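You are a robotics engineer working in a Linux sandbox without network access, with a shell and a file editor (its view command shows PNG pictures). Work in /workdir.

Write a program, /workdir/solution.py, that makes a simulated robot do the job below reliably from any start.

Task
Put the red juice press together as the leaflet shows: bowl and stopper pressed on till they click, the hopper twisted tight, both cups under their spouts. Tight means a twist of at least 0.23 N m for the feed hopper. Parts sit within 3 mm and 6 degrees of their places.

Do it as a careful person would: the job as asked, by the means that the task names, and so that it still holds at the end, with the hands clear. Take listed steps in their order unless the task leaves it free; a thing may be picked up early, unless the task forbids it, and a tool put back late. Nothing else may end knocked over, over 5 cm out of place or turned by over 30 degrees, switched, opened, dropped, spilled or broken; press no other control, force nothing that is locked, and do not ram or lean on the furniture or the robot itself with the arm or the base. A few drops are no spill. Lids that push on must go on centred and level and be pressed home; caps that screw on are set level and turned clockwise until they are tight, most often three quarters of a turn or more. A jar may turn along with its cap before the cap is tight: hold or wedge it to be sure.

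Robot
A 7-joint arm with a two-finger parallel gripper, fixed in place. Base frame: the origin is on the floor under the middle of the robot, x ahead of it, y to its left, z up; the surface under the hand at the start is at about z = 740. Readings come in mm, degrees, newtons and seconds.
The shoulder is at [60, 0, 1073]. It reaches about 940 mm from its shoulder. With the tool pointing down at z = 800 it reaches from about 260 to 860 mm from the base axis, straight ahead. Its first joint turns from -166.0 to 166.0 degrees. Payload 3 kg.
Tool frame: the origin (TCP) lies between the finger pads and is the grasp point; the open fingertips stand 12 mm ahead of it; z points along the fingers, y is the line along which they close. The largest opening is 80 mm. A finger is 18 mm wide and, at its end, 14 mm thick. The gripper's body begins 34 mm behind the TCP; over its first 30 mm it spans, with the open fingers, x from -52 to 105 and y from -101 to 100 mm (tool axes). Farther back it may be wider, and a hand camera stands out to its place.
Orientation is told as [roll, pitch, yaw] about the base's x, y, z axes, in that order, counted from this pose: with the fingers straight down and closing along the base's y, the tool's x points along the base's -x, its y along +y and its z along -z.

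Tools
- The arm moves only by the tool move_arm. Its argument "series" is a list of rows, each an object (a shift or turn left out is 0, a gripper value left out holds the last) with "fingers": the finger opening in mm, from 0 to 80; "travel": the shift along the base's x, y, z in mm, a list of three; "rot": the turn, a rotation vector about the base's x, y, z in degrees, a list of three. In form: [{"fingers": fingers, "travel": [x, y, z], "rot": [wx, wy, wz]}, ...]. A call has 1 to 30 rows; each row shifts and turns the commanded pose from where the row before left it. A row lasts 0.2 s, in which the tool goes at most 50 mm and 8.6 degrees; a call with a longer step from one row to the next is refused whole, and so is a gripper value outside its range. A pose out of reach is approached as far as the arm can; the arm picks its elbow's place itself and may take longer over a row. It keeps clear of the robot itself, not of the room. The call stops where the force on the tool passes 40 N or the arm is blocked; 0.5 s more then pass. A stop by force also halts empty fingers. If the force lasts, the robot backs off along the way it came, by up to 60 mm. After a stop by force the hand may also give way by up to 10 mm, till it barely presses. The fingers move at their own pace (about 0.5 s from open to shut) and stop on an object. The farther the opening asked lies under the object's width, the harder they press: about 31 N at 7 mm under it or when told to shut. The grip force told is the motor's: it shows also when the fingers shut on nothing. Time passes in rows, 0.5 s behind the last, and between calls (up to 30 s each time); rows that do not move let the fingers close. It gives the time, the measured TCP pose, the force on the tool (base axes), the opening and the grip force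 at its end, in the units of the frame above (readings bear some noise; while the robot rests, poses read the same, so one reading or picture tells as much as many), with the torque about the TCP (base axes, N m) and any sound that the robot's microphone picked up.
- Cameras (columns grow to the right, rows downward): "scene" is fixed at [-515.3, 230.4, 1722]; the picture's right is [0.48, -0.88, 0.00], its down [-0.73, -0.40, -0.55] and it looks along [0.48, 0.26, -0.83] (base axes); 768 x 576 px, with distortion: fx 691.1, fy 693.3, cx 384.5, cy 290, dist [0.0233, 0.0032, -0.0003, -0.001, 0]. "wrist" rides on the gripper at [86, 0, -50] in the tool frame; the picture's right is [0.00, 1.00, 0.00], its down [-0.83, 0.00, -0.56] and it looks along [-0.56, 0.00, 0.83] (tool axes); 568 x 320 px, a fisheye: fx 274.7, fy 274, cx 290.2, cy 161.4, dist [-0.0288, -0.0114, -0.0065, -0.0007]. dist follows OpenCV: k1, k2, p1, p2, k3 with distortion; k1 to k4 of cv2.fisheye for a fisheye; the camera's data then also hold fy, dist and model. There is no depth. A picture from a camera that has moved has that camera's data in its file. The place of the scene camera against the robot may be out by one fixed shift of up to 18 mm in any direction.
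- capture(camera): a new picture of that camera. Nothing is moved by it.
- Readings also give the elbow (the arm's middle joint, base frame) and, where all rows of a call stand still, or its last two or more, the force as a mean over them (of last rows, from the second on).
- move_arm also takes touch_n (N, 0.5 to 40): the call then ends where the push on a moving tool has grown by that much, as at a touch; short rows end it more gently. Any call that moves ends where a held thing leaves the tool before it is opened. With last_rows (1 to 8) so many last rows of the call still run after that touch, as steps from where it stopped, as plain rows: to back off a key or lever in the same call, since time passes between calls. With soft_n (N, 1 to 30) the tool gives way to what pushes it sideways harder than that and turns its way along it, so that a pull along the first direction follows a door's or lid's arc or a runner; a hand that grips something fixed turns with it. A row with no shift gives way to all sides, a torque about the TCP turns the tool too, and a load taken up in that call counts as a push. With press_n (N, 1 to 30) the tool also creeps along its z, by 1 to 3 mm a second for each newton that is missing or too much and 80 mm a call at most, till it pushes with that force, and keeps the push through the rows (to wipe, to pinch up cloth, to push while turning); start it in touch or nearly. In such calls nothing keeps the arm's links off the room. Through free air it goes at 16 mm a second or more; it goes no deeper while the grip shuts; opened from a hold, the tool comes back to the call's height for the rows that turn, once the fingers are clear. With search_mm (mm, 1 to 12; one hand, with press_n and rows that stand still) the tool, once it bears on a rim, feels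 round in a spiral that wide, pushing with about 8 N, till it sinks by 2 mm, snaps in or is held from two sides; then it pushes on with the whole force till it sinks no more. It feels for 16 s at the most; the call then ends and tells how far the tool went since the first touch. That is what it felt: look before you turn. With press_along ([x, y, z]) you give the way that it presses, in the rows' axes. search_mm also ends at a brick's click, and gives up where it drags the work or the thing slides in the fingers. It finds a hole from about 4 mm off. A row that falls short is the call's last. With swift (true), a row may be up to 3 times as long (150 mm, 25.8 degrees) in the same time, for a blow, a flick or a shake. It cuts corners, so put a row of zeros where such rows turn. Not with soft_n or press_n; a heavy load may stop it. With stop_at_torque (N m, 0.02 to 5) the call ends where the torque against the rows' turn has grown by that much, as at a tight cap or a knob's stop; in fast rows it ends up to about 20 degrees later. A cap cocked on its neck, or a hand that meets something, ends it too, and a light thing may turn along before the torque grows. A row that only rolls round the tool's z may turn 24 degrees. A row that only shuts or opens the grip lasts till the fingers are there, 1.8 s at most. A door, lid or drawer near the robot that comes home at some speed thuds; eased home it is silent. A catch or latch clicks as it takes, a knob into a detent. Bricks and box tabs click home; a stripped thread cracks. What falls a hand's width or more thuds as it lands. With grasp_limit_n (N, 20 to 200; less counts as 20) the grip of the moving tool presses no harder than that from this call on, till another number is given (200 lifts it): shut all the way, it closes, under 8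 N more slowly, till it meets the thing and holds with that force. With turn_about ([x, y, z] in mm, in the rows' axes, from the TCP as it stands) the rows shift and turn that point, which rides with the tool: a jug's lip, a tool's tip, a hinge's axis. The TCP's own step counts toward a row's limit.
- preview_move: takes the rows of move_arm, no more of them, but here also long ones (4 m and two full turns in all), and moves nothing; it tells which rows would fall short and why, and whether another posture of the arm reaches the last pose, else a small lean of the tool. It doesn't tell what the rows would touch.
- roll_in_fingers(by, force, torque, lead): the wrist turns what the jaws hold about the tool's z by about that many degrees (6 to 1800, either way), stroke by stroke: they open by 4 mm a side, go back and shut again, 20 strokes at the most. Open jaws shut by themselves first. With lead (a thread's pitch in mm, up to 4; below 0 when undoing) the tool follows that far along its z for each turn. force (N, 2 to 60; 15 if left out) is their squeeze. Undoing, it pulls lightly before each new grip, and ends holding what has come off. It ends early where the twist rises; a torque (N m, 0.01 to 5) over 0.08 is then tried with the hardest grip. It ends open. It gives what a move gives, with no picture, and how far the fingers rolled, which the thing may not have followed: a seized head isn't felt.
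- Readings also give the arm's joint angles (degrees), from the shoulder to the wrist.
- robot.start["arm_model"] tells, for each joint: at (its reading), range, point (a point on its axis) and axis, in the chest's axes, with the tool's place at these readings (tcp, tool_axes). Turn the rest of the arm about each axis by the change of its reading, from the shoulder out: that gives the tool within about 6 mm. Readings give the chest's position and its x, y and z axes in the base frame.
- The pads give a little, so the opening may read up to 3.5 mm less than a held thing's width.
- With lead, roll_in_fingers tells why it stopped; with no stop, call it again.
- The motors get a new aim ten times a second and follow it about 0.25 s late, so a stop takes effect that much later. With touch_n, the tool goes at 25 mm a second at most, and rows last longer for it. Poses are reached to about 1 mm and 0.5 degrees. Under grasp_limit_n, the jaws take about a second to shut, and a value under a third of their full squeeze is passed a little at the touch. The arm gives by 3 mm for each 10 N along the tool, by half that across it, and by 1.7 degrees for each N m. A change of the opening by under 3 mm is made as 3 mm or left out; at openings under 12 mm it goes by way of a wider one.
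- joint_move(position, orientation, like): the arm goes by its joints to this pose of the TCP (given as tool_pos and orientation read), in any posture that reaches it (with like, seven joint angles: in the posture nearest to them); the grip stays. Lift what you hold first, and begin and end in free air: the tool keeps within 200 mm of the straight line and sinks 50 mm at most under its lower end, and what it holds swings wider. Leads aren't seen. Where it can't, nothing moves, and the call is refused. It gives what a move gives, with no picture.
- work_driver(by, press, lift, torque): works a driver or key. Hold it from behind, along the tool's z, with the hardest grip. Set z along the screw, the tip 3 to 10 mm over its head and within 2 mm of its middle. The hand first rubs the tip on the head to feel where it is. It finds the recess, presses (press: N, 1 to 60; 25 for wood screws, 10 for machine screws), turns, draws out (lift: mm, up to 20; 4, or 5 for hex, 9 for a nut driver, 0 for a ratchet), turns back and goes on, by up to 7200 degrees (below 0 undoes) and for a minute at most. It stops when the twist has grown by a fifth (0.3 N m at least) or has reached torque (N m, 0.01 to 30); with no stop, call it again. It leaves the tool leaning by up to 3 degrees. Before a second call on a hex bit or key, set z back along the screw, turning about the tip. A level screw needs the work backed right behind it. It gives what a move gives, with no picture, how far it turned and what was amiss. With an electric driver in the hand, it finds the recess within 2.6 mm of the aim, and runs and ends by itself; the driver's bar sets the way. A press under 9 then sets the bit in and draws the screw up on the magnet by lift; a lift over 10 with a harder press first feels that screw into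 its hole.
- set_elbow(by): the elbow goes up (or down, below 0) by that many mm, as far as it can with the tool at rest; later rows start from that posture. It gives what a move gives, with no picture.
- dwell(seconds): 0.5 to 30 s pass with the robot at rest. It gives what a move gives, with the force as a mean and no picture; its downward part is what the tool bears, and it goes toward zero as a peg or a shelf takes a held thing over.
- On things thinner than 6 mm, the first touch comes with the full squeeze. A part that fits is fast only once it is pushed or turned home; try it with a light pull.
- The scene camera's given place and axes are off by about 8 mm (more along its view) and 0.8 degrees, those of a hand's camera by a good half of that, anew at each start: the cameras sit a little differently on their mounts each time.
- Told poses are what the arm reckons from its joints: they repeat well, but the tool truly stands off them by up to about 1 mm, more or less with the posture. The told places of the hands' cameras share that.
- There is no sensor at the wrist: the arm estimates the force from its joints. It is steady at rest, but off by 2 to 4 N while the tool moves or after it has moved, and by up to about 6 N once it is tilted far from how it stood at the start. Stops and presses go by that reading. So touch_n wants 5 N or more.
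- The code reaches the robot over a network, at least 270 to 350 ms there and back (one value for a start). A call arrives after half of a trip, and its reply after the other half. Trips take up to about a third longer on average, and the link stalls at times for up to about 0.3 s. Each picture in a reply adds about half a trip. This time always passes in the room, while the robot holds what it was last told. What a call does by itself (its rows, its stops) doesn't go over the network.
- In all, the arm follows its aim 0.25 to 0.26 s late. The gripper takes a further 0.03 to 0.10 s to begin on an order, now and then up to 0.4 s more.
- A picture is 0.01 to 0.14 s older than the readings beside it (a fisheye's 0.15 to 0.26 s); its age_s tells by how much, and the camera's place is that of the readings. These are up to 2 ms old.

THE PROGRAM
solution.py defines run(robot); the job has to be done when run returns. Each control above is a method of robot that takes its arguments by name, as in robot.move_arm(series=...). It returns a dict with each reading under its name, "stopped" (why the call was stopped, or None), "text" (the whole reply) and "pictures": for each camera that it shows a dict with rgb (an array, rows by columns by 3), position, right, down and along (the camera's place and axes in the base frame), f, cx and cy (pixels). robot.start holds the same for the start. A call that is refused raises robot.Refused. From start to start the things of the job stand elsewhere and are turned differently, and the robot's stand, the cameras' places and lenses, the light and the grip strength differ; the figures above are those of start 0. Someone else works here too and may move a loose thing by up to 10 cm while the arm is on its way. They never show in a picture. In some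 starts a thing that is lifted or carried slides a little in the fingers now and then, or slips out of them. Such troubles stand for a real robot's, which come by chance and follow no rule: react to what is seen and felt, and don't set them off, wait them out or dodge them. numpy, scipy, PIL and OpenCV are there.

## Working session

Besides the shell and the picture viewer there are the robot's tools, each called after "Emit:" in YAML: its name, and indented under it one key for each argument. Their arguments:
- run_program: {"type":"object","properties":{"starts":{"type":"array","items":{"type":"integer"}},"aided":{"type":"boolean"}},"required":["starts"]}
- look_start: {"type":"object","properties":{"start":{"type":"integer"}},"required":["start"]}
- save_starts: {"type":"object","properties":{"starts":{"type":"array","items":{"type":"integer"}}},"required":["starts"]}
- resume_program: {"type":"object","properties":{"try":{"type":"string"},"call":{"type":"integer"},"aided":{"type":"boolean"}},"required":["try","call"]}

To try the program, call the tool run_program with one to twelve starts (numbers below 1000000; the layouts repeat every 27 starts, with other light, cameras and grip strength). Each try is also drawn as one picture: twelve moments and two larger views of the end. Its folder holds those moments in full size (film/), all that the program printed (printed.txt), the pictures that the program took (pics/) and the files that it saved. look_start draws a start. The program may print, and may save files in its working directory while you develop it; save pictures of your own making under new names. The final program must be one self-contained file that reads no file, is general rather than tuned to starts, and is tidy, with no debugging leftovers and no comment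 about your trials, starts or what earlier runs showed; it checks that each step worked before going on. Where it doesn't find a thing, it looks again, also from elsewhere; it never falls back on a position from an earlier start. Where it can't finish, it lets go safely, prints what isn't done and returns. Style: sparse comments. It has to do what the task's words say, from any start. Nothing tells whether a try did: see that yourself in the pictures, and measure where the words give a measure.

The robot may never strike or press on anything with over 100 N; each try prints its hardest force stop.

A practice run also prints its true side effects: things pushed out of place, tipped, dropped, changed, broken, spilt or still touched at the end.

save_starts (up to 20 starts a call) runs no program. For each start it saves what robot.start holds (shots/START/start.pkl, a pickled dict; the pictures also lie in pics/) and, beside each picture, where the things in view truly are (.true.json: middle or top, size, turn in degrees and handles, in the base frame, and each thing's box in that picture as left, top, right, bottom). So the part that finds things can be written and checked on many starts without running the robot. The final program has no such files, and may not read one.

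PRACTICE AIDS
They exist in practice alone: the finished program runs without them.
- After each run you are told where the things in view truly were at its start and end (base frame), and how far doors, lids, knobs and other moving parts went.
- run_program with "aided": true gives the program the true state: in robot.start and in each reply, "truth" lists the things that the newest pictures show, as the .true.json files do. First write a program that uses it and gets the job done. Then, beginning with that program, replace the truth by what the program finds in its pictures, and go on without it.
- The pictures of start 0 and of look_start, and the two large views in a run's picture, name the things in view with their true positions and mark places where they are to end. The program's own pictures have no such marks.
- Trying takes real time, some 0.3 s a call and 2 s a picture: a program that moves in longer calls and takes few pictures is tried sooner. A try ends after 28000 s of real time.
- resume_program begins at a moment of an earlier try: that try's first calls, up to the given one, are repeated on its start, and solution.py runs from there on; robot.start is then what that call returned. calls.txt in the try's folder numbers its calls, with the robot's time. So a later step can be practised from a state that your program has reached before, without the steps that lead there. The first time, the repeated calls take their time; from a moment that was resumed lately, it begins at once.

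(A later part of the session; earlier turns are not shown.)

```bash
cd /workdir; cat src/4_vision.py; cat src/7_bench.py
```

```text
# ---------------------------------------------------------------- vision

class View:
    """A wrist picture. The mount holds the camera's true offset, as a shift and a turn in its own axes."""

    def __init__(self, picture, mount, tool, opening):
        self.lens, self.mount, self.opening = picture, mount, opening
        told = pose(picture['position'], np.array([picture['right'], picture['down'], picture['along']]).T)
        told = 0.6 * told + 0.4 * tool @ CAMERA
        u, _, v = np.linalg.svd(told[:3, :3].T)
        self.told_axes, self.told_place = u @ v, told[:3, 3]
        self.tool = pose(self.told_place, self.told_axes.T) @ inverse(CAMERA)
        smooth = cv2.GaussianBlur(picture['rgb'].astype(np.float32), (0, 0), 0.7)
        self.gx, self.gy = (cv2.Scharr(np.log(smooth + 25), -1, *order) / 32 for order in ((1, 0), (0, 1)))
        red, green, blue = cv2.split(np.log(smooth + 12))
        light = (red + green + blue) / 3
        self.colour = cv2.merge([red - green - 0.13, blue - green + 0.16, light - np.percentile(light[40:240, 60:500], 85)])
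        self.mask_fingers()

    def mask_fingers(self):
        height, width = self.colour.shape[:2]
        self.free, self.maps = np.zeros((height, width), np.uint8), {}
        cv2.circle(self.free, (width // 2, height // 2), int(0.48 * width), 1, -1)
        self.free[[0, 1, -2, -1]] = 0
        for side, box in product((-1, 1), FINGER):
            self.mask(carry(self.tool, finger_skin(box, self.opening, side, 50)))

    def mask(self, points):
        hull = cv2.convexHull(np.int32(np.round(self.project(points))))
        cv2.fillConvexPoly(self.free, hull, 0)
        cv2.polylines(self.free, [hull], True, 0, 3)
        self.maps = {}

    @property
    def place(self):
        return self.told_place + self.mount[:3] @ self.told_axes

    @property
    def axes(self):
        return cv2.Rodrigues(np.radians(self.mount[3:]))[0].T @ self.told_axes

    def pixel(self, q):
        lens, k = self.lens, self.lens['dist']
        r = np.hypot(q[..., 0], q[..., 1]) + 1e-9
        t = np.minimum(np.arctan2(r, q[..., 2]), 1.4)
        scale = t * np.polyval([k[3], k[2], k[1], k[0], 1], t * t) / r
        return q[..., :2] * scale[..., None] * [lens['f'], lens['fy']] + [lens['cx'], lens['cy']]

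    def project(self, points):
        return self.pixel((points - self.place) @ self.axes.T)

    def slopes(self, points):
        """Camera coordinates, pixels, and how the pixels change with the camera coordinates."""
        q = (points - self.place) @ self.axes.T
        uv = self.pixel(q)
        return q, uv, np.stack([self.pixel(q + 0.1 * e) - uv for e in np.eye(3)], -1) * 10

    @staticmethod
    def sample(image, uv):
        uv = uv.astype(np.float32).reshape(-1, uv.shape[-2], 2)
        return cv2.remap(image, uv[..., 0], uv[..., 1], cv2.INTER_LINEAR)

    def edge_maps(self, slack):
        """Edge strength over its surroundings for eight directions, spread by slack pixels."""
        if slack not in self.maps:
            layers = []
            for angle in np.arange(8) * np.pi / 8:
                across, along = (np.sqrt(((self.gx * np.cos(a) + self.gy * np.sin(a)) ** 2).mean(2)) for a in (angle, angle + np.pi / 2))
                strength = np.float32(np.maximum(across - along, 0) ** 2)
                strength = cv2.dilate(strength / (strength + 0.018 ** 2), np.ones((2 * slack - 1,) * 2))
                layers.append(cv2.GaussianBlur(strength, (0, 0), 0.6 * slack) - 0.7 * cv2.blur(strength, (27, 27)))
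            self.maps[slack] = np.float32(layers) * self.free
        return self.maps[slack]


def likeness(seen, colours):
    tolerance = [0.06, 0.06, 0.4] + 0.3 * np.hypot(colours[:, :1], colours[:, 1:2])
    miss = (seen - np.float32(colours)) / np.float32(tolerance)
    return np.exp(-0.5 * np.einsum('...i,...i->...', miss, miss))


def scan(shape, T, shifts, views, slack, most=5):
    """How well the shape matches, in edges and colour, at the pose T moved by each of the shifts."""
    sums, middle = np.zeros((4, len(shifts))), carry(T, shape.middle)
    for view in nearest_views(views, middle, most):
        points, tangents, spots, colours = shape.template(carry(inverse(T), view.place), 1 + (slack > 2))
        q, uv, D = view.slopes(carry(T, np.vstack([points, spots, shape.middle])))
        slide = np.float32(shifts @ view.axes.T)
        moved = np.float32(uv - uv[-1])[:-1] + (slide @ np.float32(D - D[-1])[:-1].reshape(-1, 3).T).reshape(len(shifts), -1, 2)
        moved = np.int32(moved + np.float32(view.pixel(q[-1] + slide) + 0.5)[:, None])
        height, width = view.free.shape
        cell = np.clip(moved[..., 1], 0, height - 1) * width + np.clip(moved[..., 0], 0, width - 1)
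        n, free, weight = len(points), view.free.take(cell), 300 / np.linalg.norm(q[-1])
        along = np.einsum('nij,nj->ni', D[:n], tangents @ T[:3, :3].T @ view.axes.T)
        layer = np.int32(np.rint(heading(along) / 22.5 + 4)) % 8
        sums[0] += weight * view.edge_maps(slack).take(cell[:, :n] + layer * height * width).mean(1)
        sums[1] += weight * free[:, :n].mean(1)
        if len(spots):
            sums[2] += weight * (likeness(view.colour.reshape(-1, 3).take(cell[:, n:], 0), colours) * free[:, n:]).mean(1)
            sums[3] += weight * free[:, n:].mean(1)
    return np.maximum(sums[0], 0) / (sums[1] + 0.3) * (0.1 + sums[2] / (sums[3] + 0.3))


def nearest_views(views, point, most):
    costs = []
    for view in views:
        q = view.axes @ (point - view.place)
        off = np.abs(view.pixel(q) - [view.lens['cx'], view.lens['cy']]) / [290, 185]
        costs.append(np.linalg.norm(q) * (1 + off.max() ** 4) if off.max() < 1 else np.inf)
    return [views[i] for i in np.argsort(costs)[:most] if np.isfinite(costs[i])]


def best_match(shape, poses, shifts, views, slack):
    scores = np.array([scan(shape, T, shifts, views, slack) for T in poses])
    which, where = np.unravel_index(scores.argmax(), scores.shape)
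    return scores[which, where], shifted(poses[which], shifts[where])


def match(shape, T, views):
    return scan(shape, T, np.zeros((1, 3)), views, 2)[0]


def grid(reach, step):
    ticks = np.arange(-int(reach / step), int(reach / step) + 1) * step
    return np.stack(np.meshgrid(ticks, ticks, [0.0]), -1).reshape(-1, 3)


def edge_profiles(view, shape, T, about, frame, reach):
    """Edge candidates across each outline point, and how the point moves with the pose and the mount."""
    points, tangents = shape.outline(carry(inverse(T), view.place))
    points = carry(T, points)
    q, uv, D = view.slopes(points)
    normal = unit(np.einsum('nij,nj->ni', D, tangents @ T[:3, :3].T @ view.axes.T)[:, ::-1] * [1, -1])
    seen = view.sample(view.free, uv)[0] > 0
    if seen.sum() < 8:
        return None
    points, q, uv, D, normal = (a[seen] for a in (points, q, uv, D, normal))
    g = np.einsum('ni,nij->nj', normal, D)
    G = g @ view.axes
    J = np.c_[G @ frame, np.radians(np.cross(points - about, G)) @ frame, -g, np.radians(np.cross(g, q))]
    offsets = np.arange(-reach - 0.5, reach + 0.6, 0.5)
    line = uv[:, None] + normal[:, None] * offsets[:, None]
    gx, gy, nx, ny = view.sample(view.gx, line), view.sample(view.gy, line), normal[:, :1, None], normal[:, 1:, None]
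    across, along = np.sqrt(((gx * nx + gy * ny) ** 2).mean(-1)), np.sqrt(((gx * ny - gy * nx) ** 2).mean(-1))
    a, b, c = across[:, :-2], across[:, 1:-1], across[:, 2:]
    strength = np.where((b >= a) & (b > c), np.maximum(b - along[:, 1:-1], 0), 0) ** 2
    where = offsets[1:-1] + np.clip(0.25 * (a - c) / (a - 2 * b + c - 1e-9), -0.25, 0.25)
    strength = strength / (strength + 0.018 ** 2)
    best = np.argsort(-strength, axis=1)[:, :reach + 1]
    return J, np.take_along_axis(where, best, 1), np.take_along_axis(strength, best, 1)


def fit(shape, T, views, spread, reaches=(8, 3), about=None, frame=np.eye(3)):
    """Moves the shape onto the edges in the views; returns its pose and the share of its outline that is matched.

    The spread says how far it may shift and turn in the frame's axes; six more numbers free the camera mount.
    """
    spread, random, total, quality = np.array(spread, float) + 1e-4, np.random.default_rng(1), np.zeros(len(spread)), 0.0
    about = carry(T, shape.middle) if about is None else about
    for reach in reaches:
        found = [p for p in (edge_profiles(view, shape, T, about, frame, reach) for view in views) if p]
        if not found:
            return T, 0.0
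        J, where, strength = (np.vstack(part) for part in zip(*found))
        J, x = J[:, :len(spread)], np.zeros(len(spread))
        if reach > 3:
            some, offsets = slice(None, None, len(J) // 500 + 1), np.arange(-reach - 1, reach + 1.1, 0.5)
            sigma = np.minimum(spread, 0.6 * reach / (np.sqrt((J ** 2).mean(0)) + 1e-6))
            samples = random.normal(size=(1200, len(x))) * sigma
            for width in np.geomspace(reach / 4 + 0.5, 0.8, 6):
                table = (strength[some, None] * np.exp(-0.5 * ((where[some, None] - offsets[:, None]) / width) ** 2)).max(2)
                cell = np.clip(np.rint((samples @ J[some].T - offsets[0]) * 2), 0, len(offsets) - 1).astype(int)
                score = table[np.arange(len(table)), cell].mean(1) - 0.002 * (((total + samples) / spread) ** 2).sum(1)
                elite = samples[np.argsort(-score)[:30]]
                x = elite[0]
                samples = elite[random.integers(12, size=1200)] + random.normal(size=(1200, 30)) @ (elite - elite.mean(0)) / 8
                samples[0] = x
        for width in (1.2, 1.2, 1, 1, 1, 0.9, 0.9, 0.8, 0.8, 0.8):
            weights = strength * np.exp(-0.5 * ((where - (J @ x)[:, None]) / width) ** 2)
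            best = np.arange(len(J)), weights.argmax(1)
            w, prior = weights[best], 4 / spread ** 2
            x = np.linalg.solve(J.T @ (J * w[:, None]) + np.diag(prior), J.T @ (w * where[best]) - prior * total)
        spin, quality = turn(frame @ x[3:6]), w.mean()
        T = pose(about + frame @ x[:3] + spin @ (T[:3, 3] - about), spin @ T[:3, :3])
        about, total = about + frame @ x[:3], total + x
        if len(x) > 6:
            views[0].mount += x[6:]
    return T, quality


def red_spots(picture, height):
    """Where the larger red patches of a scene picture lie at that height, the largest first."""
    rgb = cv2.GaussianBlur(picture['rgb'].astype(np.float32), (0, 0), 1.5) + 8
    red = np.uint8((rgb[..., 0] > 2.3 * rgb[..., 1]) & (rgb[..., 0] > 45))
    _, _, stats, middles = cv2.connectedComponentsWithStats(red)
    K = np.array([[picture['f'], 0, picture['cx']], [0, picture['fy'], picture['cy']], [0, 0, 1]])
    spots = []
    for i in 1 + np.argsort(-stats[1:, cv2.CC_STAT_AREA]):
        if stats[i, cv2.CC_STAT_AREA] > 100:
            x, y = cv2.undistortPoints(middles[i].reshape(1, 1, 2), K, np.array(picture['dist'])).ravel()
            ray = np.array([x, y, 1]) @ [picture['right'], picture['down'], picture['along']]
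            spots.append(picture['position'] + ray * (height - picture['position'][2]) / ray[2])
    return spots


# ---------------------------------------------------------------- what stands where

def alike(stances, stance):
    return [tilt == stance[0] and abs(wrap(towards - stance[1])) < 50 for tilt, towards in stances]


class Bench:
    def __init__(self, kinematics):
        self.kinematics, self.area = kinematics, None
        self.motor, self.leaflet, self.parts = Part('motor', MOTOR), Part('leaflet', LEAFLET), leaflet_steps()
        self.bowl, self.hopper, self.pusher = (next(p for p in self.parts if p.shape is shape) for shape in (BOWL, HOPPER, PUSHER))

    def things(self, but=None):
        return [thing for thing in (self.motor, self.leaflet, *self.parts) if thing.pose is not None and thing is not but]

    def seat(self, part):
        return self.motor.pose @ part.seat

    def is_on_press(self, part):
        return part.pose is not None and apart(part.middle[:2], self.seat(part)[:2, 3]) < 25

    def shift_motor(self, T):
        for part in self.parts:
            if self.is_on_press(part):
                part.pose = T @ inverse(self.motor.pose) @ part.pose
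        self.motor.pose = T

    def fence(self, points):
        """The hand keeps over the area between the shoulder and these points, as walls may stand beyond it."""
        self.area = ConvexHull(np.vstack([points, self.kinematics.shoulder])[:, :2]).equations

    def outside(self, points):
        return (points[..., :2] @ self.area[:, :2].T + self.area[:, 2]).max(-1)

    def clearance(self, points, but=None, most=40):
        """For each set of points, how near it comes to any thing."""
        nearest = np.full(points.shape[:-1], most, np.float32)
        low, high = points.min(-2), points.max(-2)
        for thing in self.things(but):
            middle, size = thing.middle, thing.shape.size + most
            for i in np.flatnonzero(apart(np.clip(middle, low, high), middle) < size):
                near = apart(points[i], middle) < size
                distance = thing.shape.distance(carry(inverse(thing.pose), points[i, near]))
                nearest[i, near] = np.minimum(nearest[i, near], distance)
        return nearest.min(-1)

    def arm_room(self, joints, but=None):
        return self.clearance(self.kinematics.links(joints), but, FOREARM_RADIUS + 50) - FOREARM_RADIUS

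    def judge(self, tools, body, but=None, floor=BOARD, room=2.5, rise=0):
        """The cost of each tool pose; infinite if it is out of reach, also when raised, or the body has no room."""
        cost, lean = np.full(len(tools), np.inf), between(tools[:, :3, 2], -UP)
        lowest = tools[:, 2, 3] + (tools[:, 2, :3] @ body.T).min(1)
        good = np.flatnonzero((lean < 52) & (lowest > floor + 1))
        if len(good):
            raised = tools[good] + np.outer([0, 0, rise, 0], [0, 0, 0, 1])
            joints, spare = self.kinematics.solve(np.vstack([tools[good], raised]))
            spare = spare.reshape(2, -1).min(0)
            good, joints, spare = (a[spare > 0] for a in (good, joints[:len(good)], spare))
        if len(good):
            points = carry(np.float32(tools[good]), body)
            clear, beside = self.clearance(points, but, room + 14), self.arm_room(joints, but)
            out = np.maximum(self.outside(points[:, ::7]).max(1), self.outside(self.kinematics.links(joints)).max(1) + FOREARM_RADIUS)
            allowed = (clear > room) & (beside > 15) & (out < 165 + np.maximum(self.outside(tools[good, :3, 3]), 0))
            costs = ((lean[good] / 15) ** 2 + (room + 14 - clear) / 4 + (50 - beside) / 10 + np.maximum(12 - spare, 0) / 4
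                     + np.maximum(out - 60, 0) / 12 + 3 * np.maximum(floor + 3.5 - lowest[good], 0))
            cost[good] = np.where(allowed, costs, np.inf)
        return cost

    def viewpoints(self, point, count, distance, body, subject=None, aside=0.0):
        """Tool poses from which the camera sees the point from different sides."""
        bearing, tools, costs = heading(point - self.kinematics.shoulder), [], []
        for yaw, lean, further in product(range(-90, 200, 30), (-14, 0, 14), (0, 60, 140)):
            R = tool_axes(bearing + yaw, lean)
            sight = R @ unit(CAMERA[:3, 2] + [0, aside, 0])
            tools.append(pose(point - (distance + further) * sight - R @ CAMERA[:3, 3], R))
            costs.append(further / 35)
        tools = np.array(tools)
        eyes = carry(tools, CAMERA[None, :3, 3])
        sights = eyes[:, 0] - point
        costs = costs + self.judge(tools, body, floor=850, room=25) + np.where(self.outside(carry(tools, body[::7])).max(1) > 90, np.inf, 0)
        if subject:
            target = subject.middle + subject.shape.middle / 2
            costs += 7 * (self.clearance(target + (eyes - target) * np.linspace(0.1, 1, 40)[:, None], subject) < 4)
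        chosen = []
        while len(chosen) < count and np.isfinite(costs).any():
            chosen.append(costs.argmin())
            costs += 8 * np.exp(-(between(sights, sights[chosen[-1]]) / 35) ** 2)
            costs[chosen[-1]] = np.inf
        return [tools[i] for i in sorted(chosen)]

    def detect(self, part, views, centre, reach, any_way_up=True, ruled_out=()):
        """The best match for the part within reach of the centre, as a score and a pose."""
        shape, shifts = part.plain, grid(80, 8)
        stances = [(0, 0)] + [(tilt, h) for tilt in part.rests * any_way_up for h in range(0, 360, 20 if tilt < 180 else 360)]
        tiles = grid(reach + 70, 160) + [*centre[:2], 745]
        tiles = tiles[apart(tiles[:, :2], self.kinematics.shoulder[:2]) < 1020]
        if not len(tiles):
            return 0.0, None
        places = (tiles[:, None] + shifts).reshape(-1, 3)
        scores = np.array([np.concatenate([scan(shape, shifted(shape.resting(*stance), tile), shifts, views, 3) for tile in tiles])
                           for stance in stances])
        scores[:, apart(places[:, :2], centre[:2]) > reach] = 0
        for place in ruled_out:
            scores[:, apart(places[:, :2], place[:2]) < 30] = 0
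        found, least = [], max(0.55 * scores.max(), 0.04)
        for attempt in range(5):
            which, where = np.unravel_index((scores if attempt else scores[0]).argmax(), scores.shape)
            if scores[which, where] < (least if attempt else 0.04):
                continue
            scores[np.ix_(alike(stances, stances[which]), apart(places, places[where]) < 30)] = 0
            found.append(self.settle(part, views, places[where], *stances[which]))
        score, T = max(found, key=lambda entry: entry[0], default=(0.0, None))
        if score and any_way_up:
            place = np.r_[carry(T, shape.middle)[:2], 745]
            scores = np.array([scan(shape, shifted(shape.resting(*stance), place), grid(12, 2) + UP * z, views, 2).max()
                               for stance in stances for z in (-4, 3)]).reshape(-1, 2).max(1)
            scores += [tilt % 180 == 0 for tilt, _ in stances]
            for _ in range(4):
                stance = stances[scores.argmax()]
                scores[alike(stances, stance)] = 0
                found.append(self.settle(part, views, place, *stance))
        return max(found, key=lambda entry: entry[0], default=(0.0, None))

    def has_room(self, part, T):
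        points = carry(T, np.vstack([part.plain.middle, part.plain.skin[::5]]))
        for thing in self.things(part):
            if thing is not self.leaflet and apart(points[0, :2], thing.middle[:2]) < 0.55 * thing.shape.size:
                return False
        behind = self.leaflet.pose is not None and (np.abs(carry(inverse(self.leaflet.pose), points[0])[:2] - [0, 80]) < [220, 170]).all()
        return not behind and points[:, 2].min() > TABLE - 6

    def settle(self, part, views, place, tilt, towards):
        """The score and the exact pose of a part that lies about so."""
        shape = part.plain
        if tilt % 180:
            stances = [(tilt + more, towards + by, z) for more, by, z in product((-7, 0, 7), (-10, 0, 10), (TABLE, BOARD))]
        else:
            stances = [(tilt, 0, TABLE), (tilt, 0, BOARD)]
            stances += [(tilt + more, h, TABLE) for more in (8, 17) if more > shape.least_tilt for h in range(0, 360, 45)]
        _, T = best_match(shape, [shifted(shape.resting(t, h), [*place[:2], z]) for t, h, z in stances], grid(12, 3), views, 2)
        T, quality = self.refine(part, self.spin(part, T, views), nearest_views(views, place, 6))
        # The head of an upturned stopper alone passes for an upright one.
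        weight = 2.9 if shape is STOPPER and T[2, 2] < -0.9 else 2
        return weight * quality * match(part.shape, T, views) * self.has_room(part, T), T

    @staticmethod
    def spin(part, T, views):
        """Finds the turn round its own axis of a part that is not round."""
        if part.shape.is_round:
            return T
        return best_match(part.shape, [T @ pose(axes=rz(yaw)) for yaw in range(0, 360, 10)], grid(3, 3), views, 2)[1]

    def detect_on_press(self, part, views):
        """The score and the pose of the part in its seat or, if that matches clearly better, cocked or caught above it."""
        seat, middle = self.seat(part), pose(part.plain.middle)
        cocked = [seat @ middle @ pose(axes=turn(polar(tilt, towards))) @ inverse(middle)
                  for tilt, towards in [(0, 0), *product((10, 22), range(0, 360, 45))]]
        shifts = np.vstack([grid(12, 3) + UP * z for z in range(3, part.entry + 16, 3)])
        found = []
        for T, play, weight in ((seat, 1, 1), (best_match(part.plain, cocked, shifts, views, 2)[1], 3, 0.7)):
            T, quality = fit(part.shape, self.spin(part, T, views), views, [play] * 5 + [0 if part.shape.is_round else 5], (4, 3))
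            found.append((2 * weight * quality * match(part.shape, T, views), T))
            debug('on press', part, T, quality, found[-1][0])
        return max(found, key=lambda entry: entry[0])

    def is_seated(self, part, T):
        off = inverse(self.seat(part)) @ T
        shift = carry(off, part.shape.middle) - part.shape.middle
        return (np.hypot(*shift[:2]) < 3 and abs(shift[2]) < (5.5 if part.shape is HOPPER else 3.5) and between(off[:3, 2], UP) < 5
                and not (part.is_keyed and abs(heading(off[:3, 0])) > 4))

    @staticmethod
    def refine(part, T, views, reaches=(6, 3)):
        """Fits a loose part; one that is nearly level is taken to stand flat on the table or a board."""
        shape, twist = part.shape, 0 if part.shape.is_round else 5
        T, quality = fit(shape, T, views, [3, 3, 3, 4, 4, twist], reaches, frame=T[:3, :3])
        up = UP * np.sign(T[2, 2])
        if between(T[:3, 2], up) < shape.least_tilt:
            axes, middle = turn(swing(T[:3, 2], up)) @ T[:3, :3], carry(T, shape.middle)
            level = TABLE if middle[2] - shape.middle[2] < (TABLE + BOARD) / 2 - 1 else BOARD
            if abs(middle[2] - shape.middle[2] - level) < 6:
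                middle[2] = level + shape.middle[2]
            return fit(shape, pose(middle - axes @ shape.middle, axes), views, [3, 3, 0.3, 0, 0, twist], (3, 3))
        return T, quality

    def plan(self, part, goals, rise, steepest=180):
        """A grip, the tool's pose on the part and one of the goals, such that it can be taken and put there."""
        yaws = heading(part.pose[2, :3]) + np.arange(0, 360, 15)
        holds = [(grip, lean, yaw) for grip, lean in part.holds if abs(lean) <= steepest for yaw in yaws]
        grasps = np.array([pose(axes=rz(yaw)) @ grip.grasp(lean) for grip, lean, yaw in holds])
        costs = np.array([grip.cost + (min(abs(lean), 45) / 20) ** 2 for grip, lean, _ in holds])
        tools = part.pose @ grasps
        for tool in part.failed_grasps:
            costs += 6 * (np.linalg.norm(turn_of(tools[:, :3, :3] @ tool[:3, :3].T), axis=1) < 25)
        for grip in part.grips:
            these = np.array([hold[0] is grip for hold in holds])
            costs[these] += self.judge(tools[these], hand_skin(grip.loose), part, carry(part.pose, part.shape.skin)[:, 2].min(), rise=120)
        order = [i for i in np.argsort(costs) if np.isfinite(costs[i])]
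        if not part.is_keyed:
            order = list({holds[i][:2]: i for i in reversed(order)}.values())
            order.sort(key=costs.__getitem__)
        best, batch = (np.inf, None), 240 // max(len(goals), 1)
        for first in range(0, len(order) * bool(goals), batch):
            some = order[first:first + batch]
            if costs[some[0]] + min(extra for _, extra in goals) + 1 > best[0]:
                break
            for grip in {holds[i][0] for i in some}:
                spins = {i: part.spin_for(grasps[i]) for i in some if holds[i][0] is grip}
                pairs = [(i, goal @ spin, extra) for i, spin in spins.items() for goal, extra in goals]
                totals = self.judge_places(part, grip, np.array([goal @ grasps[i] for i, goal, _ in pairs]), rise)
                totals += [costs[i] + extra for i, _, extra in pairs]
                i, goal, _ = pairs[totals.argmin()]
                best = min(best, (totals.min(), (grip, grasps[i], goal)), key=lambda entry: entry[0])
        return best[1]

    def judge_places(self, part, grip, tools, rise):
        tools = tools + np.outer([0, 0, 7 if part.shape is CAGE else 1, 0], [0, 0, 0, 1])
        return self.judge(tools, hand_skin(grip.loose), part, TABLE, rise=rise)

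    def seat_goals(self, part):
        return [(self.seat(part) @ pose(axes=rz(yaw)), 0.0) for yaw in range(0, 360, 360 if part.is_keyed else 15)]

    def seats_in_reach(self, motor):
        """Whether the hand gets at the seats beside the axis, in their turn, with the motor standing so."""
        trial = copy(self)
        trial.motor, trial.parts = copy(self.motor), []
        trial.motor.pose = motor
        for part in self.parts:
            if part.seat[:2, 3].any():
                grip = part.grips[0]
                grasps = [grip.grasp(lean) for hold, lean in part.holds if hold is grip and abs(lean) <= 35]
                tools = np.array([goal @ grasp for goal, _ in trial.seat_goals(part) for grasp in grasps])
                if not np.isfinite(trial.judge_places(part, grip, tools, part.entry + 40)).any():
                    return False
            trial.parts.append(copy(part))
            trial.parts[-1].pose = trial.seat(part)
        return True

    def free_places(self, part):
        """A few places on the table with room for the part, and their costs."""
        homes = np.array([p.home for p in self.parts if p.home is not None])[:, :2]
        edges = ConvexHull(np.vstack([homes, self.motor.middle[:2]])).equations
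        places = grid(700, 35)[:, :2] + self.motor.pose[:2, 3]
        places = np.vstack([homes, places[(places @ edges[:, :2].T + edges[:, 2]).max(1) < -45]])
        room = self.clearance(np.insert(places, 2, BOARD + 20, 1)[:, None], part, 160) - part.shape.size
        costs = np.where(room > 10, np.maximum(90 - room, 0) / 20 + apart(places[:, None], homes).min(1) / 40
                         + ((apart(places, self.kinematics.shoulder[:2]) - 580) / 130) ** 2, np.inf)
        for _ in range(4):
            if np.isfinite(costs).any():
                best = costs.argmin()
                yield np.r_[places[best], BOARD], costs[best]
                costs[apart(places, places[best]) < 80] = np.inf

    def rest_goals(self, part, tilt, short=0):
        """Poses on the table at that tilt, or so far short of it; a lying part should lie handy for being set up."""
        spots = [(pose(place, rz(h)), cost) for place, cost in self.free_places(part) for h in range(0, 360, 30)]
        onward = np.full(len(spots), 30.0 if tilt else 0.0)
        for grip, lean in part.holds:
            if tilt and spots and 40 <= lean <= 50 and not grip.inner:
                lying = [part.shape.resting(tilt, 0, yaw) @ grip.grasp(lean) for yaw in (0, 180)]
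                costs = self.judge(np.array([spot @ tool for spot, _ in spots for tool in lying]), hand_skin(grip.loose), part, TABLE + 6, 10, 120)
                onward = np.minimum(onward, costs.reshape(-1, 2).min(1))
        stances = [part.shape.resting(tilt + short, 0, yaw) for yaw in ((0, 180) if tilt + short else (0,))]
        return [(spot @ stance, cost + more) for (spot, cost), more in zip(spots, onward) for stance in stances]

    def plan_aside(self, part):
        """A plan for putting the part down, upright or as near to that as the hand can turn it in one go."""
        tilt = between(part.pose[:3, 2], UP)
        rests = [(0, share * part.shape.safe_tilt) for share in (0, 0.5, 1)]
        rests += [(rest, short) for rest in part.rests for short in (0, 12, 24) if rest + short < min(tilt + 15, 180)]
        return next(filter(None, (self.plan(part, self.rest_goals(part, *rest), 60) for rest in rests)), None)
```

```bash
cd /workdir; cat dev/s.sh; cat dev/mkresume.py; cat dev/resume.py; ls runs | tr '\n' ' '; echo; grep -l . runs/*/debug.txt | wc -l; grep -H "HEARD" runs/*/debug.txt | grep pop | cut -c1-140 | awk -F: '{print $1}' | uniq -c
```

```text
# usage: s.sh run pattern
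grep -E "$2" /workdir/runs/$1/debug.txt | sed -E 's/ +/ /g; s/\[ /[/g; s/stopped in row/row/' | cut -c1-${3:-200}
exec(open('/workdir/dev/lib.py').read())
import base64,re
L=Log(sys.argv[1]); k=[i for i,e in enumerate(L.events) if ' '.join(str(x) for x in e[1][:2]).startswith(sys.argv[2])][int(sys.argv[3]) if len(sys.argv)>3 else 0]; e=L.events[k]
line=[l for l in open(f'/workdir/runs/{sys.argv[1]}/debug.txt') if l.startswith('  [') and ' p' in l[:12]][k]; print(line[:100])
state=[(T,h,sd) for T,h,sd in e[3]]
blob=base64.b64encode(pickle.dumps((L.start,L.mount,state,e[4]))).decode()
name=str(e[1][1]) if isinstance(e[1][1],str) else ''
open('/workdir/dev/resume.py','w').write(f'''
import base64
_st,_mount,_state,_area=_pk.loads(base64.b64decode("{blob}"))
_K=Kinematics
def Kinematics(start): return _K(_st)
def _survey(self):
    b=self.bench; self.mount[:]=_mount; b.area=_area
    for t,(T,h,sd) in zip((b.motor,b.leaflet,*b.parts),_state): t.pose,t.home,t.seated=T,h,sd
    for p in b.parts: p.is_fast=p.is_fast or (p.seated and not (p.name=='hopper' and p.name=='{name}'))
    self.twists=int(b.hopper.is_fast)
    if {e[1][0]=='survey'}: b.fence([p.home for p in b.parts if p.home is not None] + [b.motor.pose[:3,3] + polar(110, angle) for angle in range(0, 360, 45)])
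    self.arm.note(self.robot.move_arm(series=[{{}}])); self.arm.aim=self.arm.tool
Job.survey=_survey
''')

import base64
_st,_mount,_state,_area=_pk.loads(base64.b64decode("gASVTBcAAAAAAAAofZQojAdzdG9wcGVklE6MBHRleHSUWFsBAAB0aW1lOiAwLjAKdG9vbF9wb3M6IFszOC42LCAzNzYuOCwgMTAxNC45XQpvcmllbnRhdGlvbjogWy0wLjEsIDAuMCwgMC4xXQpmdF9mb3JjZTogWzAuMCwgMC4wLCAwLjBdCnRvcnF1ZTogWzAuMCwgMC4wLCAwLjBdCm9wZW5pbmc6IDgwLjAKZ3Jhc3BfZm9yY2U6IDAuMQpqb2ludCBhbmdsZXM6IFs2OS4xLCAtMjguMiwgMjQuMiwgMTUzLjUsIDEzLjksIDUzLjQsIDgyLjJdCmVsYm93OiBbLTAuOSwgLTY1LjksIDEzODcuMl0KY2hlc3QgcG9zaXRpb246IFstMC4wLCAwLjEsIDEwNzIuOV0KY2hlc3QgYXhlczogW1sxLjAsIC0wLjAwMDIsIDAuMF0sIFswLjAwMDIsIDEuMCwgMC4wXSwgWzAuMCwgMC4wLCAxLjBdXZSMBHRpbWWURwAAAAAAAAAAjAh0b29sX3Bvc5RdlChHQENMzMzMzM1HQHeMzMzMzM1HQI+3MzMzMzNljAtvcmllbnRhdGlvbpRdlChHv7mZmZmZmZpHAAAAAAAAAABHP7mZmZmZmZpljAhmdF9mb3JjZZRdlChHAAAAAAAAAABHAAAAAAAAAABHAAAAAAAAAABljAZ0b3JxdWWUXZQoRwAAAAAAAAAARwAAAAAAAAAARwAAAAAAAAAAZYwHb3BlbmluZ5RHQFQAAAAAAACMC2dyYXNwX2ZvcmNllEc/uZmZmZmZmowMam9pbnQgYW5nbGVzlF2UKEdAUUZmZmZmZkfAPDMzMzMzM0dAODMzMzMzM0dAYzAAAAAAAEdAK8zMzMzMzUdASrMzMzMzM0dAVIzMzMzMzWWMBWVsYm93lF2UKEe/7MzMzMzMzUfAUHmZmZmZmkdAlazMzMzMzWWMDmNoZXN0IHBvc2l0aW9ulF2UKEeAAAAAAAAAAEc/uZmZmZmZmkdAkMOZmZmZmmWMCmNoZXN0IGF4ZXOUXZQoXZQoRz/wAAAAAAAAR78qNuLrHEMtRwAAAAAAAAAAZV2UKEc/Kjbi6xxDLUc/8AAAAAAAAEcAAAAAAAAAAGVdlChHAAAAAAAAAABHAAAAAAAAAABHP/AAAAAAAABlZYwFdHJ1dGiUXZQofZQojARuYW1llIwManVpY2VyIG1vdG9ylIwGY2VudHJllF2UKEdAQYAAAAAAAEdAgVgAAAAAAEdAiSAAAAAAAGWMBHNpemWUXZQoR0BsAAAAAAAAR0BpAAAAAAAAR0BgIAAAAAAAZYwDeWF3lEfAHAAAAAAAAIwEdGlsdJRLAIwKZm9vdF90b3BfepRdlChHQIcgAAAAAABHQIsoAAAAAABldX2UKGgdjAlqdWljZSBjdXCUaB9dlChHwHCAAAAAAABHQHYQAAAAAABHQIiAAAAAAABlaCFdlChHQE0AAAAAAABHQE0AAAAAAABHQFIAAAAAAABlaCNHwFWAAAAAAABoJEsAaCVdlChHQIdgAAAAAABHQImgAAAAAABldX2UKGgdjAhwdWxwIGN1cJRoH12UKEdAdzAAAAAAAEdAdrAAAAAAAEdAiIAAAAAAAGVoIV2UKEdATQAAAAAAAEdATQAAAAAAAEdAUgAAAAAAAGVoI0fAQIAAAAAAAGgkSwBoJV2UKEdAh2AAAAAAAEdAiaAAAAAAAGV1fZQoaB2MCndpcGVyIGNhZ2WUaB9dlChHwHfAAAAAAABHQHpQAAAAAABHQIhwAAAAAABlaCFdlChHQFmAAAAAAABHQFmAAAAAAABHQFEAAAAAAABlaCNHQEyAAAAAAABoJEsAaCVdlChHQIdgAAAAAABHQImAAAAAAABldX2UKGgdjA9zdHJhaW5lciBiYXNrZXSUaB9dlChHQH+gAAAAAABHQHyQAAAAAABHQIhwAAAAAABlaCFdlChHQFbAAAAAAABHQFbAAAAAAABHQFKAAAAAAABlaCNHwAAAAAAAAABoJEsJaCVdlChHQIcQAAAAAABHQInQAAAAAABldX2UKGgdjAVhdWdlcpRoH12UKEdAd8AAAAAAAEdAe+AAAAAAAEdAiIAAAAAAAGVoIV2UKEdATgAAAAAAAEdATgAAAAAAAEdAUgAAAAAAAGVoI0fAV4AAAAAAAGgkSwBoJV2UKEdAh2AAAAA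AAEdAiaAAAAAAAGV1fZQoaB2MBnB1c2hlcpRoH12UKEdAb6AAAAAAAEdAgeAAAAAAAEdAiKAAAAAAAGVoIV2UKEdATYAAAAAAAEdATYAAAAAAAEdAVAAAAAAAAGVoI0fAVAAAAAAAAGgkSwBoJV2UKEdAh2AAAAAAAEdAieAAAAAAAGV1fZQoaB2MDGp1aWNpbmcgYm93bJRoH12UKEfAdYAAAAAAAEdAg6AAAAAAAEdAiKgAAAAAAGVoIV2UKEdAYSAAAAAAAEdAYOAAAAAAAEdAVIAAAAAAAGVoI0dAMwAAAAAAAGgkSwBoJV2UKEdAh2AAAAAAAEdAifAAAAAAAGV1fZQoaB2MC2ZlZWQgaG9wcGVylGgfXZQoR0B9kAAAAAAAR0CDsAAAAAAAR0CIiAAAAAAAZWghXZQoR0BeQAAAAAAAR0BeQAAAAAAAR0BSgAAAAAAAZWgjR0BdwAAAAAAAaCRLAGglXZQoR0CHYAAAAAAAR0CJsAAAAAAAZXV9lChoHYwNc3BvdXQgc3RvcHBlcpRoH12UKEfAZkAAAAAAAEdAfJAAAAAAAEdAh7gAAAAAAGVoIV2UKEdAMwAAAAAAAEdAMwAAAAAAAEdANgAAAAAAAGVoI0fAUIAAAAAAAGgkSwBoJV2UKEdAh2AAAAAAAEdAiBAAAAAAAGV1fZQoaB2MFHdoaXRlIGRyYWluaW5nIGJvYXJklGgfXZQoR0B1kAAAAAAAR0CAeAAAAAAAR0CHQAAAAAAAZWghXZQoR0BxgAAAAAAAR0B1QAAAAAAAR0AgAAAAAAAAZWgjR7/wAAAAAAAAaCRLAGglXZQoR0CHIAAAAAAAR0CHYAAAAAAAZXV9lChoHYwTdGVhbCBkcmFpbmluZyBib2FyZJRoH12UKEfAcTAAAAAAAEdAgBgAAAAAAEdAh0AAAAAAAGVoIV2UKEdAcYAAAAAAAEdAdUAAAAAAAEdAIAAAAAAAAGVoI0c/8AAAAAAAAGgkSwBoJV2UKEdAhyAAAAAAAEdAh2AAAAAAAGV1ZYwJYXJtX21vZGVslH2UKIwCYXSUXZQoR0BRSPXCj1wpR8A8MzMzMzMzR0A4OFHrhR64R0BjMUeuFHrhR0Ar4UeuFHrhR0BKszMzMzMzR0BUj1wo9cKPZYwFcmFuZ2WUXZQoXZQoR8BkgAAAAAAAR0BkgAAAAAAAZV2UKEfAWMAAAAAAAEdAWMAAAAAAAGVdlChHwGSAAAAAAABHQGSAAAAAAABlXZQoR0AYAAAAAAAAR0BlwAAAAAAAZV2UKEfAZIAAAAAAAEdAZIAAAAAAAGVdlChHwECAAAAAAABHQGZgAAAAAABlXZQoR8BqIAAAAAAAR0BdwAAAAAAAZWWMBXBvaW50lF2UKF2UKEdATgAAAAAAAEcAAAAAAAAAAEcAAAAAAAAAAGVdlChHQE4AAAAAAABHAAAAAAAAAABHAAAAAAAAAABlXZQoR0AbMzMzMzMzR8BhcAAAAAAAR0BxaAAAAAAAZV2UKEe/8zMzMzMzM0fAUGAAAAAAAEdAc6AAAAAAAGVdlChHQDqzMzMzMzNHQHIczMzMzM1HQGKgAAAAAABlXZQoR0A6szMzMzMzR0ByHMzMzMzNR0BioAAAAAAAZV2UKEdAQ0AAAAAAAEdAd45mZmZmZkdARPMzMzMzM2VljARheGlzlF2UKF2UKEcAAAAAAAAAAEcAAAAAAAAAAEc/8AAAAAAAAGVdlChHv+3nbItDlYFHP9bItDlYEGJHAAAAAAAAAABlXZQoR7/Fh5Pdl/YrR7/cQyylenhsRz/sM5wOvt+kZV2UKEe/72OIZZSvT0e/iwiaAnUlRke/yM5wOvt+kWVdlChHP7t4A0bcXWRHP+lwo9cKPXFHv+Man752yLRlXZQoR7/vtxdY4hllRz/BD/lyR0U5R79G8AaNuLrHZV2UKEc/QGJN0vGp/Ee/UGJN0vGp/Ee/8AAAAAAAAGVljAZzbGlkZXOUXZQoiYmJiYmJiWWMA3RjcJRdlChHQENAAAAAAABHQHeMzMzMzM1HwE0MzMzMzM1ljAl0b29sX2F4ZXOUXZQoXZQoR7/wAAAAAAAAR79b2lEZzgdfR79AYk3S8an8ZV2UKEe/W9pRGc4HX0c/8AAAAAAAAEe/UGJN0vGp/GVdlChHP0BiTdLxqfxHv1BiTdLxqfxHv/AAAAAAAABlZXV1jBZudW1weS5fY29yZS5tdWx0aWFycmF5lIwMX3JlY29uc3RydWN0lJOUjAVudW1weZSMB25kYXJyYXmUk5RLAIWUQwFilIeUUpQoSwFLBoWUaImMBWR0eXBllJOUjAJmOJSJiIeUUpQoSwOMATyUTk5OSv////9K/////0sAdJRiiUMwmeumGsatAcB05/o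JPiXwP7hNUocLlApA8QFRheITqz9ZKjSl2qaRP/fHBE86a9W/lHSUYl2UKGiIaItLAIWUaI2HlFKUKEsBSwRLBIaUaJWJQ4AG4T7k/MzvP4AX1nBMhrw/MzkmskqYQr7yTIMb14lCQHAX1nBMhry/BuE+5PzM7z/y53UdY7lPPstlD4giKoJAG/XRhpEDRj75/5siZ3RNvvf//////+8/CAMNQDQah0AAAAAAAAAAAAAAAAAAAAAAAAAAAAAAAAAAAAAAAADwP5R0lGJOiYeUaIhoi0sAhZRojYeUUpQoSwFLBEsEhpRolYlDgNMhJXfO/+8/06vR6fMmfD8/cG219PzlPd8cnYaWMWvA1KvR6fMmfL/TISV3zv/vP7No/50lyRI+2pbzHurJiUBK/5K8ZPTkvfwqLZDezRK+AAAAAAAA8D9DZzho1iKHQAAAAAAAAAAAAAAAAAAAAAAAAAAAAAAAAAAAAAAAAPA/lHSUYk6Jh5RoiGiLSwCFlGiNh5RSlChLAUsESwSGlGiViUOABeE+5PzM7z9/F9ZwTIa8PzE5JrJKmEK+ae/w1XfRQ8BtF9ZwTIa8vwXhPuT8zO8/8ed1HWO5Tz6D3Z9Uq7V/QBn10YaRA0Y++v+bImd0Tb75///////vP3BoRkA0eodAAAAAAAAAAAAAAAAAAAAAAAAAAAAAAAAAAAAAAAAA8D+UdJRiaIhoi0sAhZRojYeUUpQoSwFLA4WUaJWJQxhCscLVk3VwwPIKyVEpAHZAEr6ndsyAiECUdJRiiIeUaIhoi0sAhZRojYeUUpQoSwFLBEsEhpRolYlDgAbhPuT8zO8/gBfWcEyGvD8xOSaySphCvmRXiscQ4VdAbRfWcEyGvL8E4T7k/MzvP/DndR1juU8+vcHgyjXDfkAZ9dGGkQNGPvn/myJndE2++P//////7z/FhgFBNHqHQAAAAAAAAAAAAAAAAAAAAAAAAAAAAAAAAAAAAAAAAPA/lHSUYmiIaItLAIWUaI2HlFKUKEsBSwOFlGiViUMYquVn5nwnd0Dm1uEXnLB2QBykatj0f4hAlHSUYoiHlGiIaItLAIWUaI2HlFKUKEsBSwRLBIaUaJWJQ4AG4T7k/MzvP4AX1nBMhrw/MjkmskqYQr5aAGUU14lCQG0X1nBMhry/BeE+5PzM7z/x53UdY7lPPki10YgiKoJAGvXRhpEDRj76/5siZ3RNvvj//////+8/BwMNQDQqikAAAAAAAAAAAAAAAAAAAAAAAAAAAAAAAAAAAAAAAADwP5R0lGJoiGiLSwCFlGiNh5RSlChLAUsDhZRolYlDGPEUq3SeyHXAg45g1tXvg0AaiTwjFKKIQJR0lGKIh5RoiGiLSwCFlGiNh5RSlChLAUsESwSGlGiViUOABuE+5PzM7z+AF9ZwTIa8PzI5JrJKmEK+5QYIFNeJQkBtF9ZwTIa8vwXhPuT8zO8/8Od1HWO5Tz44n9uIIiqCQBn10YaRA0Y++f+bImd0Tb74///////vPwYDDUA0UopAAAAAAAAAAAAAAAAAAAAAAAAAAAAAAAAAAAAAAAAA8D+UdJRiaIhoi0sAhZRojYeUUpQoSwFLA4WUaJWJQxj0fo0GgLl3wJyJ2Q/pRnpACRpar4VtiECUdJRiiIeUaIhoi0sAhZRojYeUUpQoSwFLBEsEhpRolYlDgAXhPuT8zO8/fxfWcEyGvD8yOSaySphCvuQGCBTXiUJAbhfWcEyGvL8G4T7k/MzvP/HndR1juU8+OZ/biCIqgkAZ9dGGkQNGPvr/myJndE2++P//////7z8GAw1ANFKKQAAAAAAAAAAAAAAAAAAAAAAAAAAAAAAAAAAAAAAAAPA/lHSUYmiIaItLAIWUaI2HlFKUKEsBSwOFlGiViUMY/6dCrlmTf0BLRMqCsaB8QD7uZR3OX4hAlHSUYoiHlGiIaItLAIWUaI2HlFKUKEsBSwRLBIaUaJWJQ4AG4T7k/MzvP38X1nBMhrw/MjkmskqYQr6ORHMT14lCQG8X1nBMhry/BuE+5PzM7z/w53UdY7lPPut764giKoJAG/XRhpEDRj76/5siZ3RNvvn//////+8/BwMNQDSSikAAAAAAAAAAAAAAAAAAAAAAAAAAAAAAAAAAAAAAAADwP5R0lGJoiGiLSwCFlGiNh5RSlChLAUsDhZRolYlDGCRy/EtupndA4SF8wpf4e0CqMB9qNn2IQJR0lGKIh5RoiGiLSwCFlGiNh5RSlChLAUsESwSGlGiViUOABuE+5PzM7z+AF9ZwTIa8PzM5JrJKmEK+wvoED9eJQkBwF9ZwTIa8vwbhPuT8zO8/8ud1HWO5Tz60bmSJIiqCQBv10YaRA0Y++f+bImd0Tb73///////vPwYDDUA0eoxAAAA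AAAAAAAAAAAAAAAAAAAAAAAAAAAAAAAAAAAAA8D+UdJRiaIhoi0sAhZRojYeUUpQoSwFLA4WUaJWJQxip55eZ+XZ9QFqWgGc0tINA6a5cOvOBiECUdJRiiIeUaIhoi0sAhZRojYeUUpQoSwFLBEsEhpRolYlDgJvw/////+8/ABEO2Vxjr744qf305WmYPaCJ5If2cm9A+xAO2Vxjrz6b8P/////vPw6nXOEeF9w9OfA8bLDhgUCQ9s37AGqYvT9rlckeF9y9AAAAAAAA8D8jlD7S312HQAAAAAAAAAAAAAAAAAAAAAAAAAAAAAAAAAAAAAAAAPA/lHSUYmiIaItLAIWUaI2HlFKUKEsBSwOFlGiViUMYJKjkh/Zyb0CtfD1ssOGBQCOUPtLfnYhAlHSUYomHlGiIaItLAIWUaI2HlFKUKEsBSwRLBIaUaJWJQ4DHMPD////vP6tZ0LcVz+8+Z8B67gIWyj3TAgsp0zdmwKlZ0LcVz+++xzDw////7z/EOrGd5ivLPeuprM/ThHxAvtMD6ucVyr1O1wt+ACzLvQEAAAAAAPA/ZbS9zW9bh0AAAAAAAAAAAAAAAAAAAAAAAAAAAAAAAAAAAAAAAADwP5R0lGJoiGiLSwCFlGiNh5RSlChLAUsDhZRolYlDGBa7CinTN2bAR8+sz9OEfEBltL3Nb7OHQJR0lGKJh5RlaIhoi0sAhZRojYeUUpQoSwFLBksDhpRolYlDkFUUKBqIHea/wOyl5c0g579RnAm408NEQCRyiUrI8eY/K+s/Nk1O5r//Ay6/0XpFwFLM/3jJre+/xX9cdbYWwj9lcJKsLjN7wH3UQSdbr8G/zmEH/26x7z9zxYJRIUCFwOzxoP5UZ+8/p/jSAqyYyD9nYLPNfT6CwOINWKOEs8E/lRTM0Umx7z/6TkYCTY2FwJR0lGJ0lC4="))
_K=Kinematics
def Kinematics(start): return _K(_st)
def _survey(self):
    b=self.bench; self.mount[:]=_mount; b.area=_area
    for t,(T,h,sd) in zip((b.motor,b.leaflet,*b.parts),_state): t.pose,t.home,t.seated=T,h,sd
    for p in b.parts: p.is_fast=p.is_fast or (p.seated and not (p.name=='hopper' and p.name=='hopper'))
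    self.twists=int(b.hopper.is_fast)
    if False: b.fence([p.home for p in b.parts if p.home is not None] + [b.motor.pose[:3,3] + polar(110, angle) for angle in range(0, 360, 45)])
    self.arm.note(self.robot.move_arm(series=[{}])); self.arm.aim=self.arm.tool
Job.survey=_survey
def _tr(self):
    t=_S['truth']; return t['juicing bowl']['centre'],t['juicing bowl']['yaw'],t['feed hopper']['centre']
def _rearm(self):
    arm=self.arm; arm.popped=False
    with self.holding_hopper(0) as axis:
        base=arm.aim; out=[]
        for i in range(14):
            arm.move(shifted(arm.aim,UP*2),speed=1); out.append(f'{arm.force[2]:.0f}/{arm.tool[2,3]:.1f}'+'P'*arm.popped)
            if arm.tool[2,3]>base[2,3]+4: break
        print('  pull',*out)
        arm.touch(base[:3,3]-UP*2,1.5,9)
    arm.popped=False
def _tips(self,mode):
    arm,hopper,s=self.arm,self.bench.hopper,self.arm.snaps
    tool=backed(pose(hopper.top+UP*3,tool_axes(arm.bearing(hopper.top)+(90 if 'side' in mode else 0))),12)
    arm.fingers(44); self.travel(shifted(tool,UP*25),[tool])
    arm.move(shifted(tool,UP*4),speed=4); arm.move(shifted(tool,UP*2),speed=0.5); idle=arm.force
    arm.touch(tool[:3,3]-UP*10,3); out=[]
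    if 'fast' in mode:
        d,v=map(float,mode.split()[1:3]); arm.move(shifted(arm.aim,arm.pushing()*d),speed=v); out.append(str((arm.force-idle).round().astype(int))+f'{arm.tool[2,3]:.1f}')
    elif 'null' in mode:
        for i in range(20):
            f=arm.force-idle
            arm.move(shifted(arm.aim,np.r_[f[:2]/6,-1.2]),speed=1); out.append(str((arm.force-idle).round().astype(int))+f'{arm.tool[2,3]:.1f}')
            if arm.snaps>s or arm.force[2]>27 or arm.reply['stopped']: break
    else:
        for n in (12,18,24,28):
            arm.note(self.robot.move_arm(series=[{}]*12,press_n=n,**({'soft_n':1} if 'soft' in mode else {}))); out.append(str((arm.force-idle).round().astype(int))+f'{arm.tool[2,3]:.1f}')
            if arm.snaps>s: break
        arm.aim=arm.tool
    print(mode,'snap',arm.snaps-s,arm.popped,*out,arm.reply['stopped'],_tr(self))
    arm.move(shifted(arm.aim,UP*35),speed=10); arm.aim=arm.tool
def _rim(self):
    arm,s=self.arm,self.arm.snaps; top=self.bench.bowl.top
    tool=backed(pose(top+UP*3,tool_axes(arm.bearing(top))),12)
    arm.fingers(80); self.travel(shifted(tool,UP*25),[tool]); arm.touch(tool[:3,3]-UP*10,3); out=[]
    for i in range(10):
        arm.move(shifted(arm.aim,arm.pushing()*2.2),speed=2); out.append(f'{arm.force[2]:.0f}/{arm.tool[2,3]:.1f}')
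        if arm.snaps>s or arm.force[2]>29 or arm.reply['stopped']: break
    print('rim snap',arm.snaps-s,arm.popped,*out,_tr(self))
    arm.move(shifted(arm.aim,UP*35),speed=10); arm.aim=arm.tool
def _assemble(self):
    self.survey(); arm=self.arm; axis=self.bench.hopper.pose[:3,3]
    R=tool_axes(arm.bearing(axis)+120); tool=pose(axis+UP*40,R)
    arm.fingers(80); self.travel(backed(tool,60),[tool])
    for pre,stages in ((20,(56,52,49,46,0)),(20,(0,)),(0,(56,52,49,46,0))):
      for e in (0,1,-1,2,-2):
        t=shifted(tool,R[:,1]*e); arm.move(backed(t,12),speed=10)
        if pre:
            arm.touch(t[:3,3]-UP*10,3); z=arm.tool[2,3]-axis[2]
            for i in range(6):
                if arm.force[2]>pre-2: break
                arm.move(shifted(arm.aim,arm.pushing()*min((pre-arm.force[2])/2.4,4)),speed=3)
        else: arm.move(backed(t,4),speed=5); z=0
        f0=arm.force; out=[]
        for o in stages: arm.fingers(o); out.append(str((arm.force-f0).round().astype(int))+'P'*arm.popped)
        print(pre,e,f'{z:.1f}',f0,*out,arm.reply['opening'],arm.reply['torque'],_tr(self))
        arm.fingers(80); arm.move(backed(t,12),speed=5)
        if arm.popped: return
Job.assemble=_assemble
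002_start1 004_start0 005_start0 006_start0 007_start0 008_start0 009_start0 010_start13 011_start26 012_start26 013_start26 014_start7 015_start27 015_start29 016_start28 016_start30 016_start31 016_start32 016_start33 016_start34 016_start35 016_start37 016_start38 016_start42 016_start43 016_start44 017_start26 018_start26 019_start26 019_start28 019_start33 019_start36 020_start26 021_start26 022_start26 023_start26 024_start26 024_start28 024_start33 024_start36 025_start36 026_start1 026_start3 026_start4 026_start5 027_start5 028_start5 029_start5 030_start5 031_start1 032_start1 033_start1 034_start1 035_start54 035_start56 035_start71 036_start54 037_start54 038_start56 039_start71 040_start71 041_start71 042_start61 042_start62 042_start64 042_start65 042_start83 042_start98 043_start62 044_start62 045_start62 046_start62 047_start62 048_start62 049_start62 050_start62 051_start61 052_start61 
37
      1 runs/019_start26/debug.txt
      1 runs/019_start28/debug.txt
      1 runs/019_start33/debug.txt
      1 runs/019_start36/debug.txt
      1 runs/022_start26/debug.txt
      1 runs/024_start36/debug.txt
      1 runs/035_start54/debug.txt
      1 runs/035_start71/debug.txt
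      1 runs/042_start61/debug.txt
      1 runs/042_start62/debug.txt
      5 runs/045_start62/debug.txt
      1 runs/047_start62/debug.txt
      1 runs/048_start62/debug.txt
      1 runs/049_start62/debug.txt
      1 runs/050_start62/debug.txt
      2 runs/051_start61/debug.txt
      1 runs/052_start61/debug.txt
```

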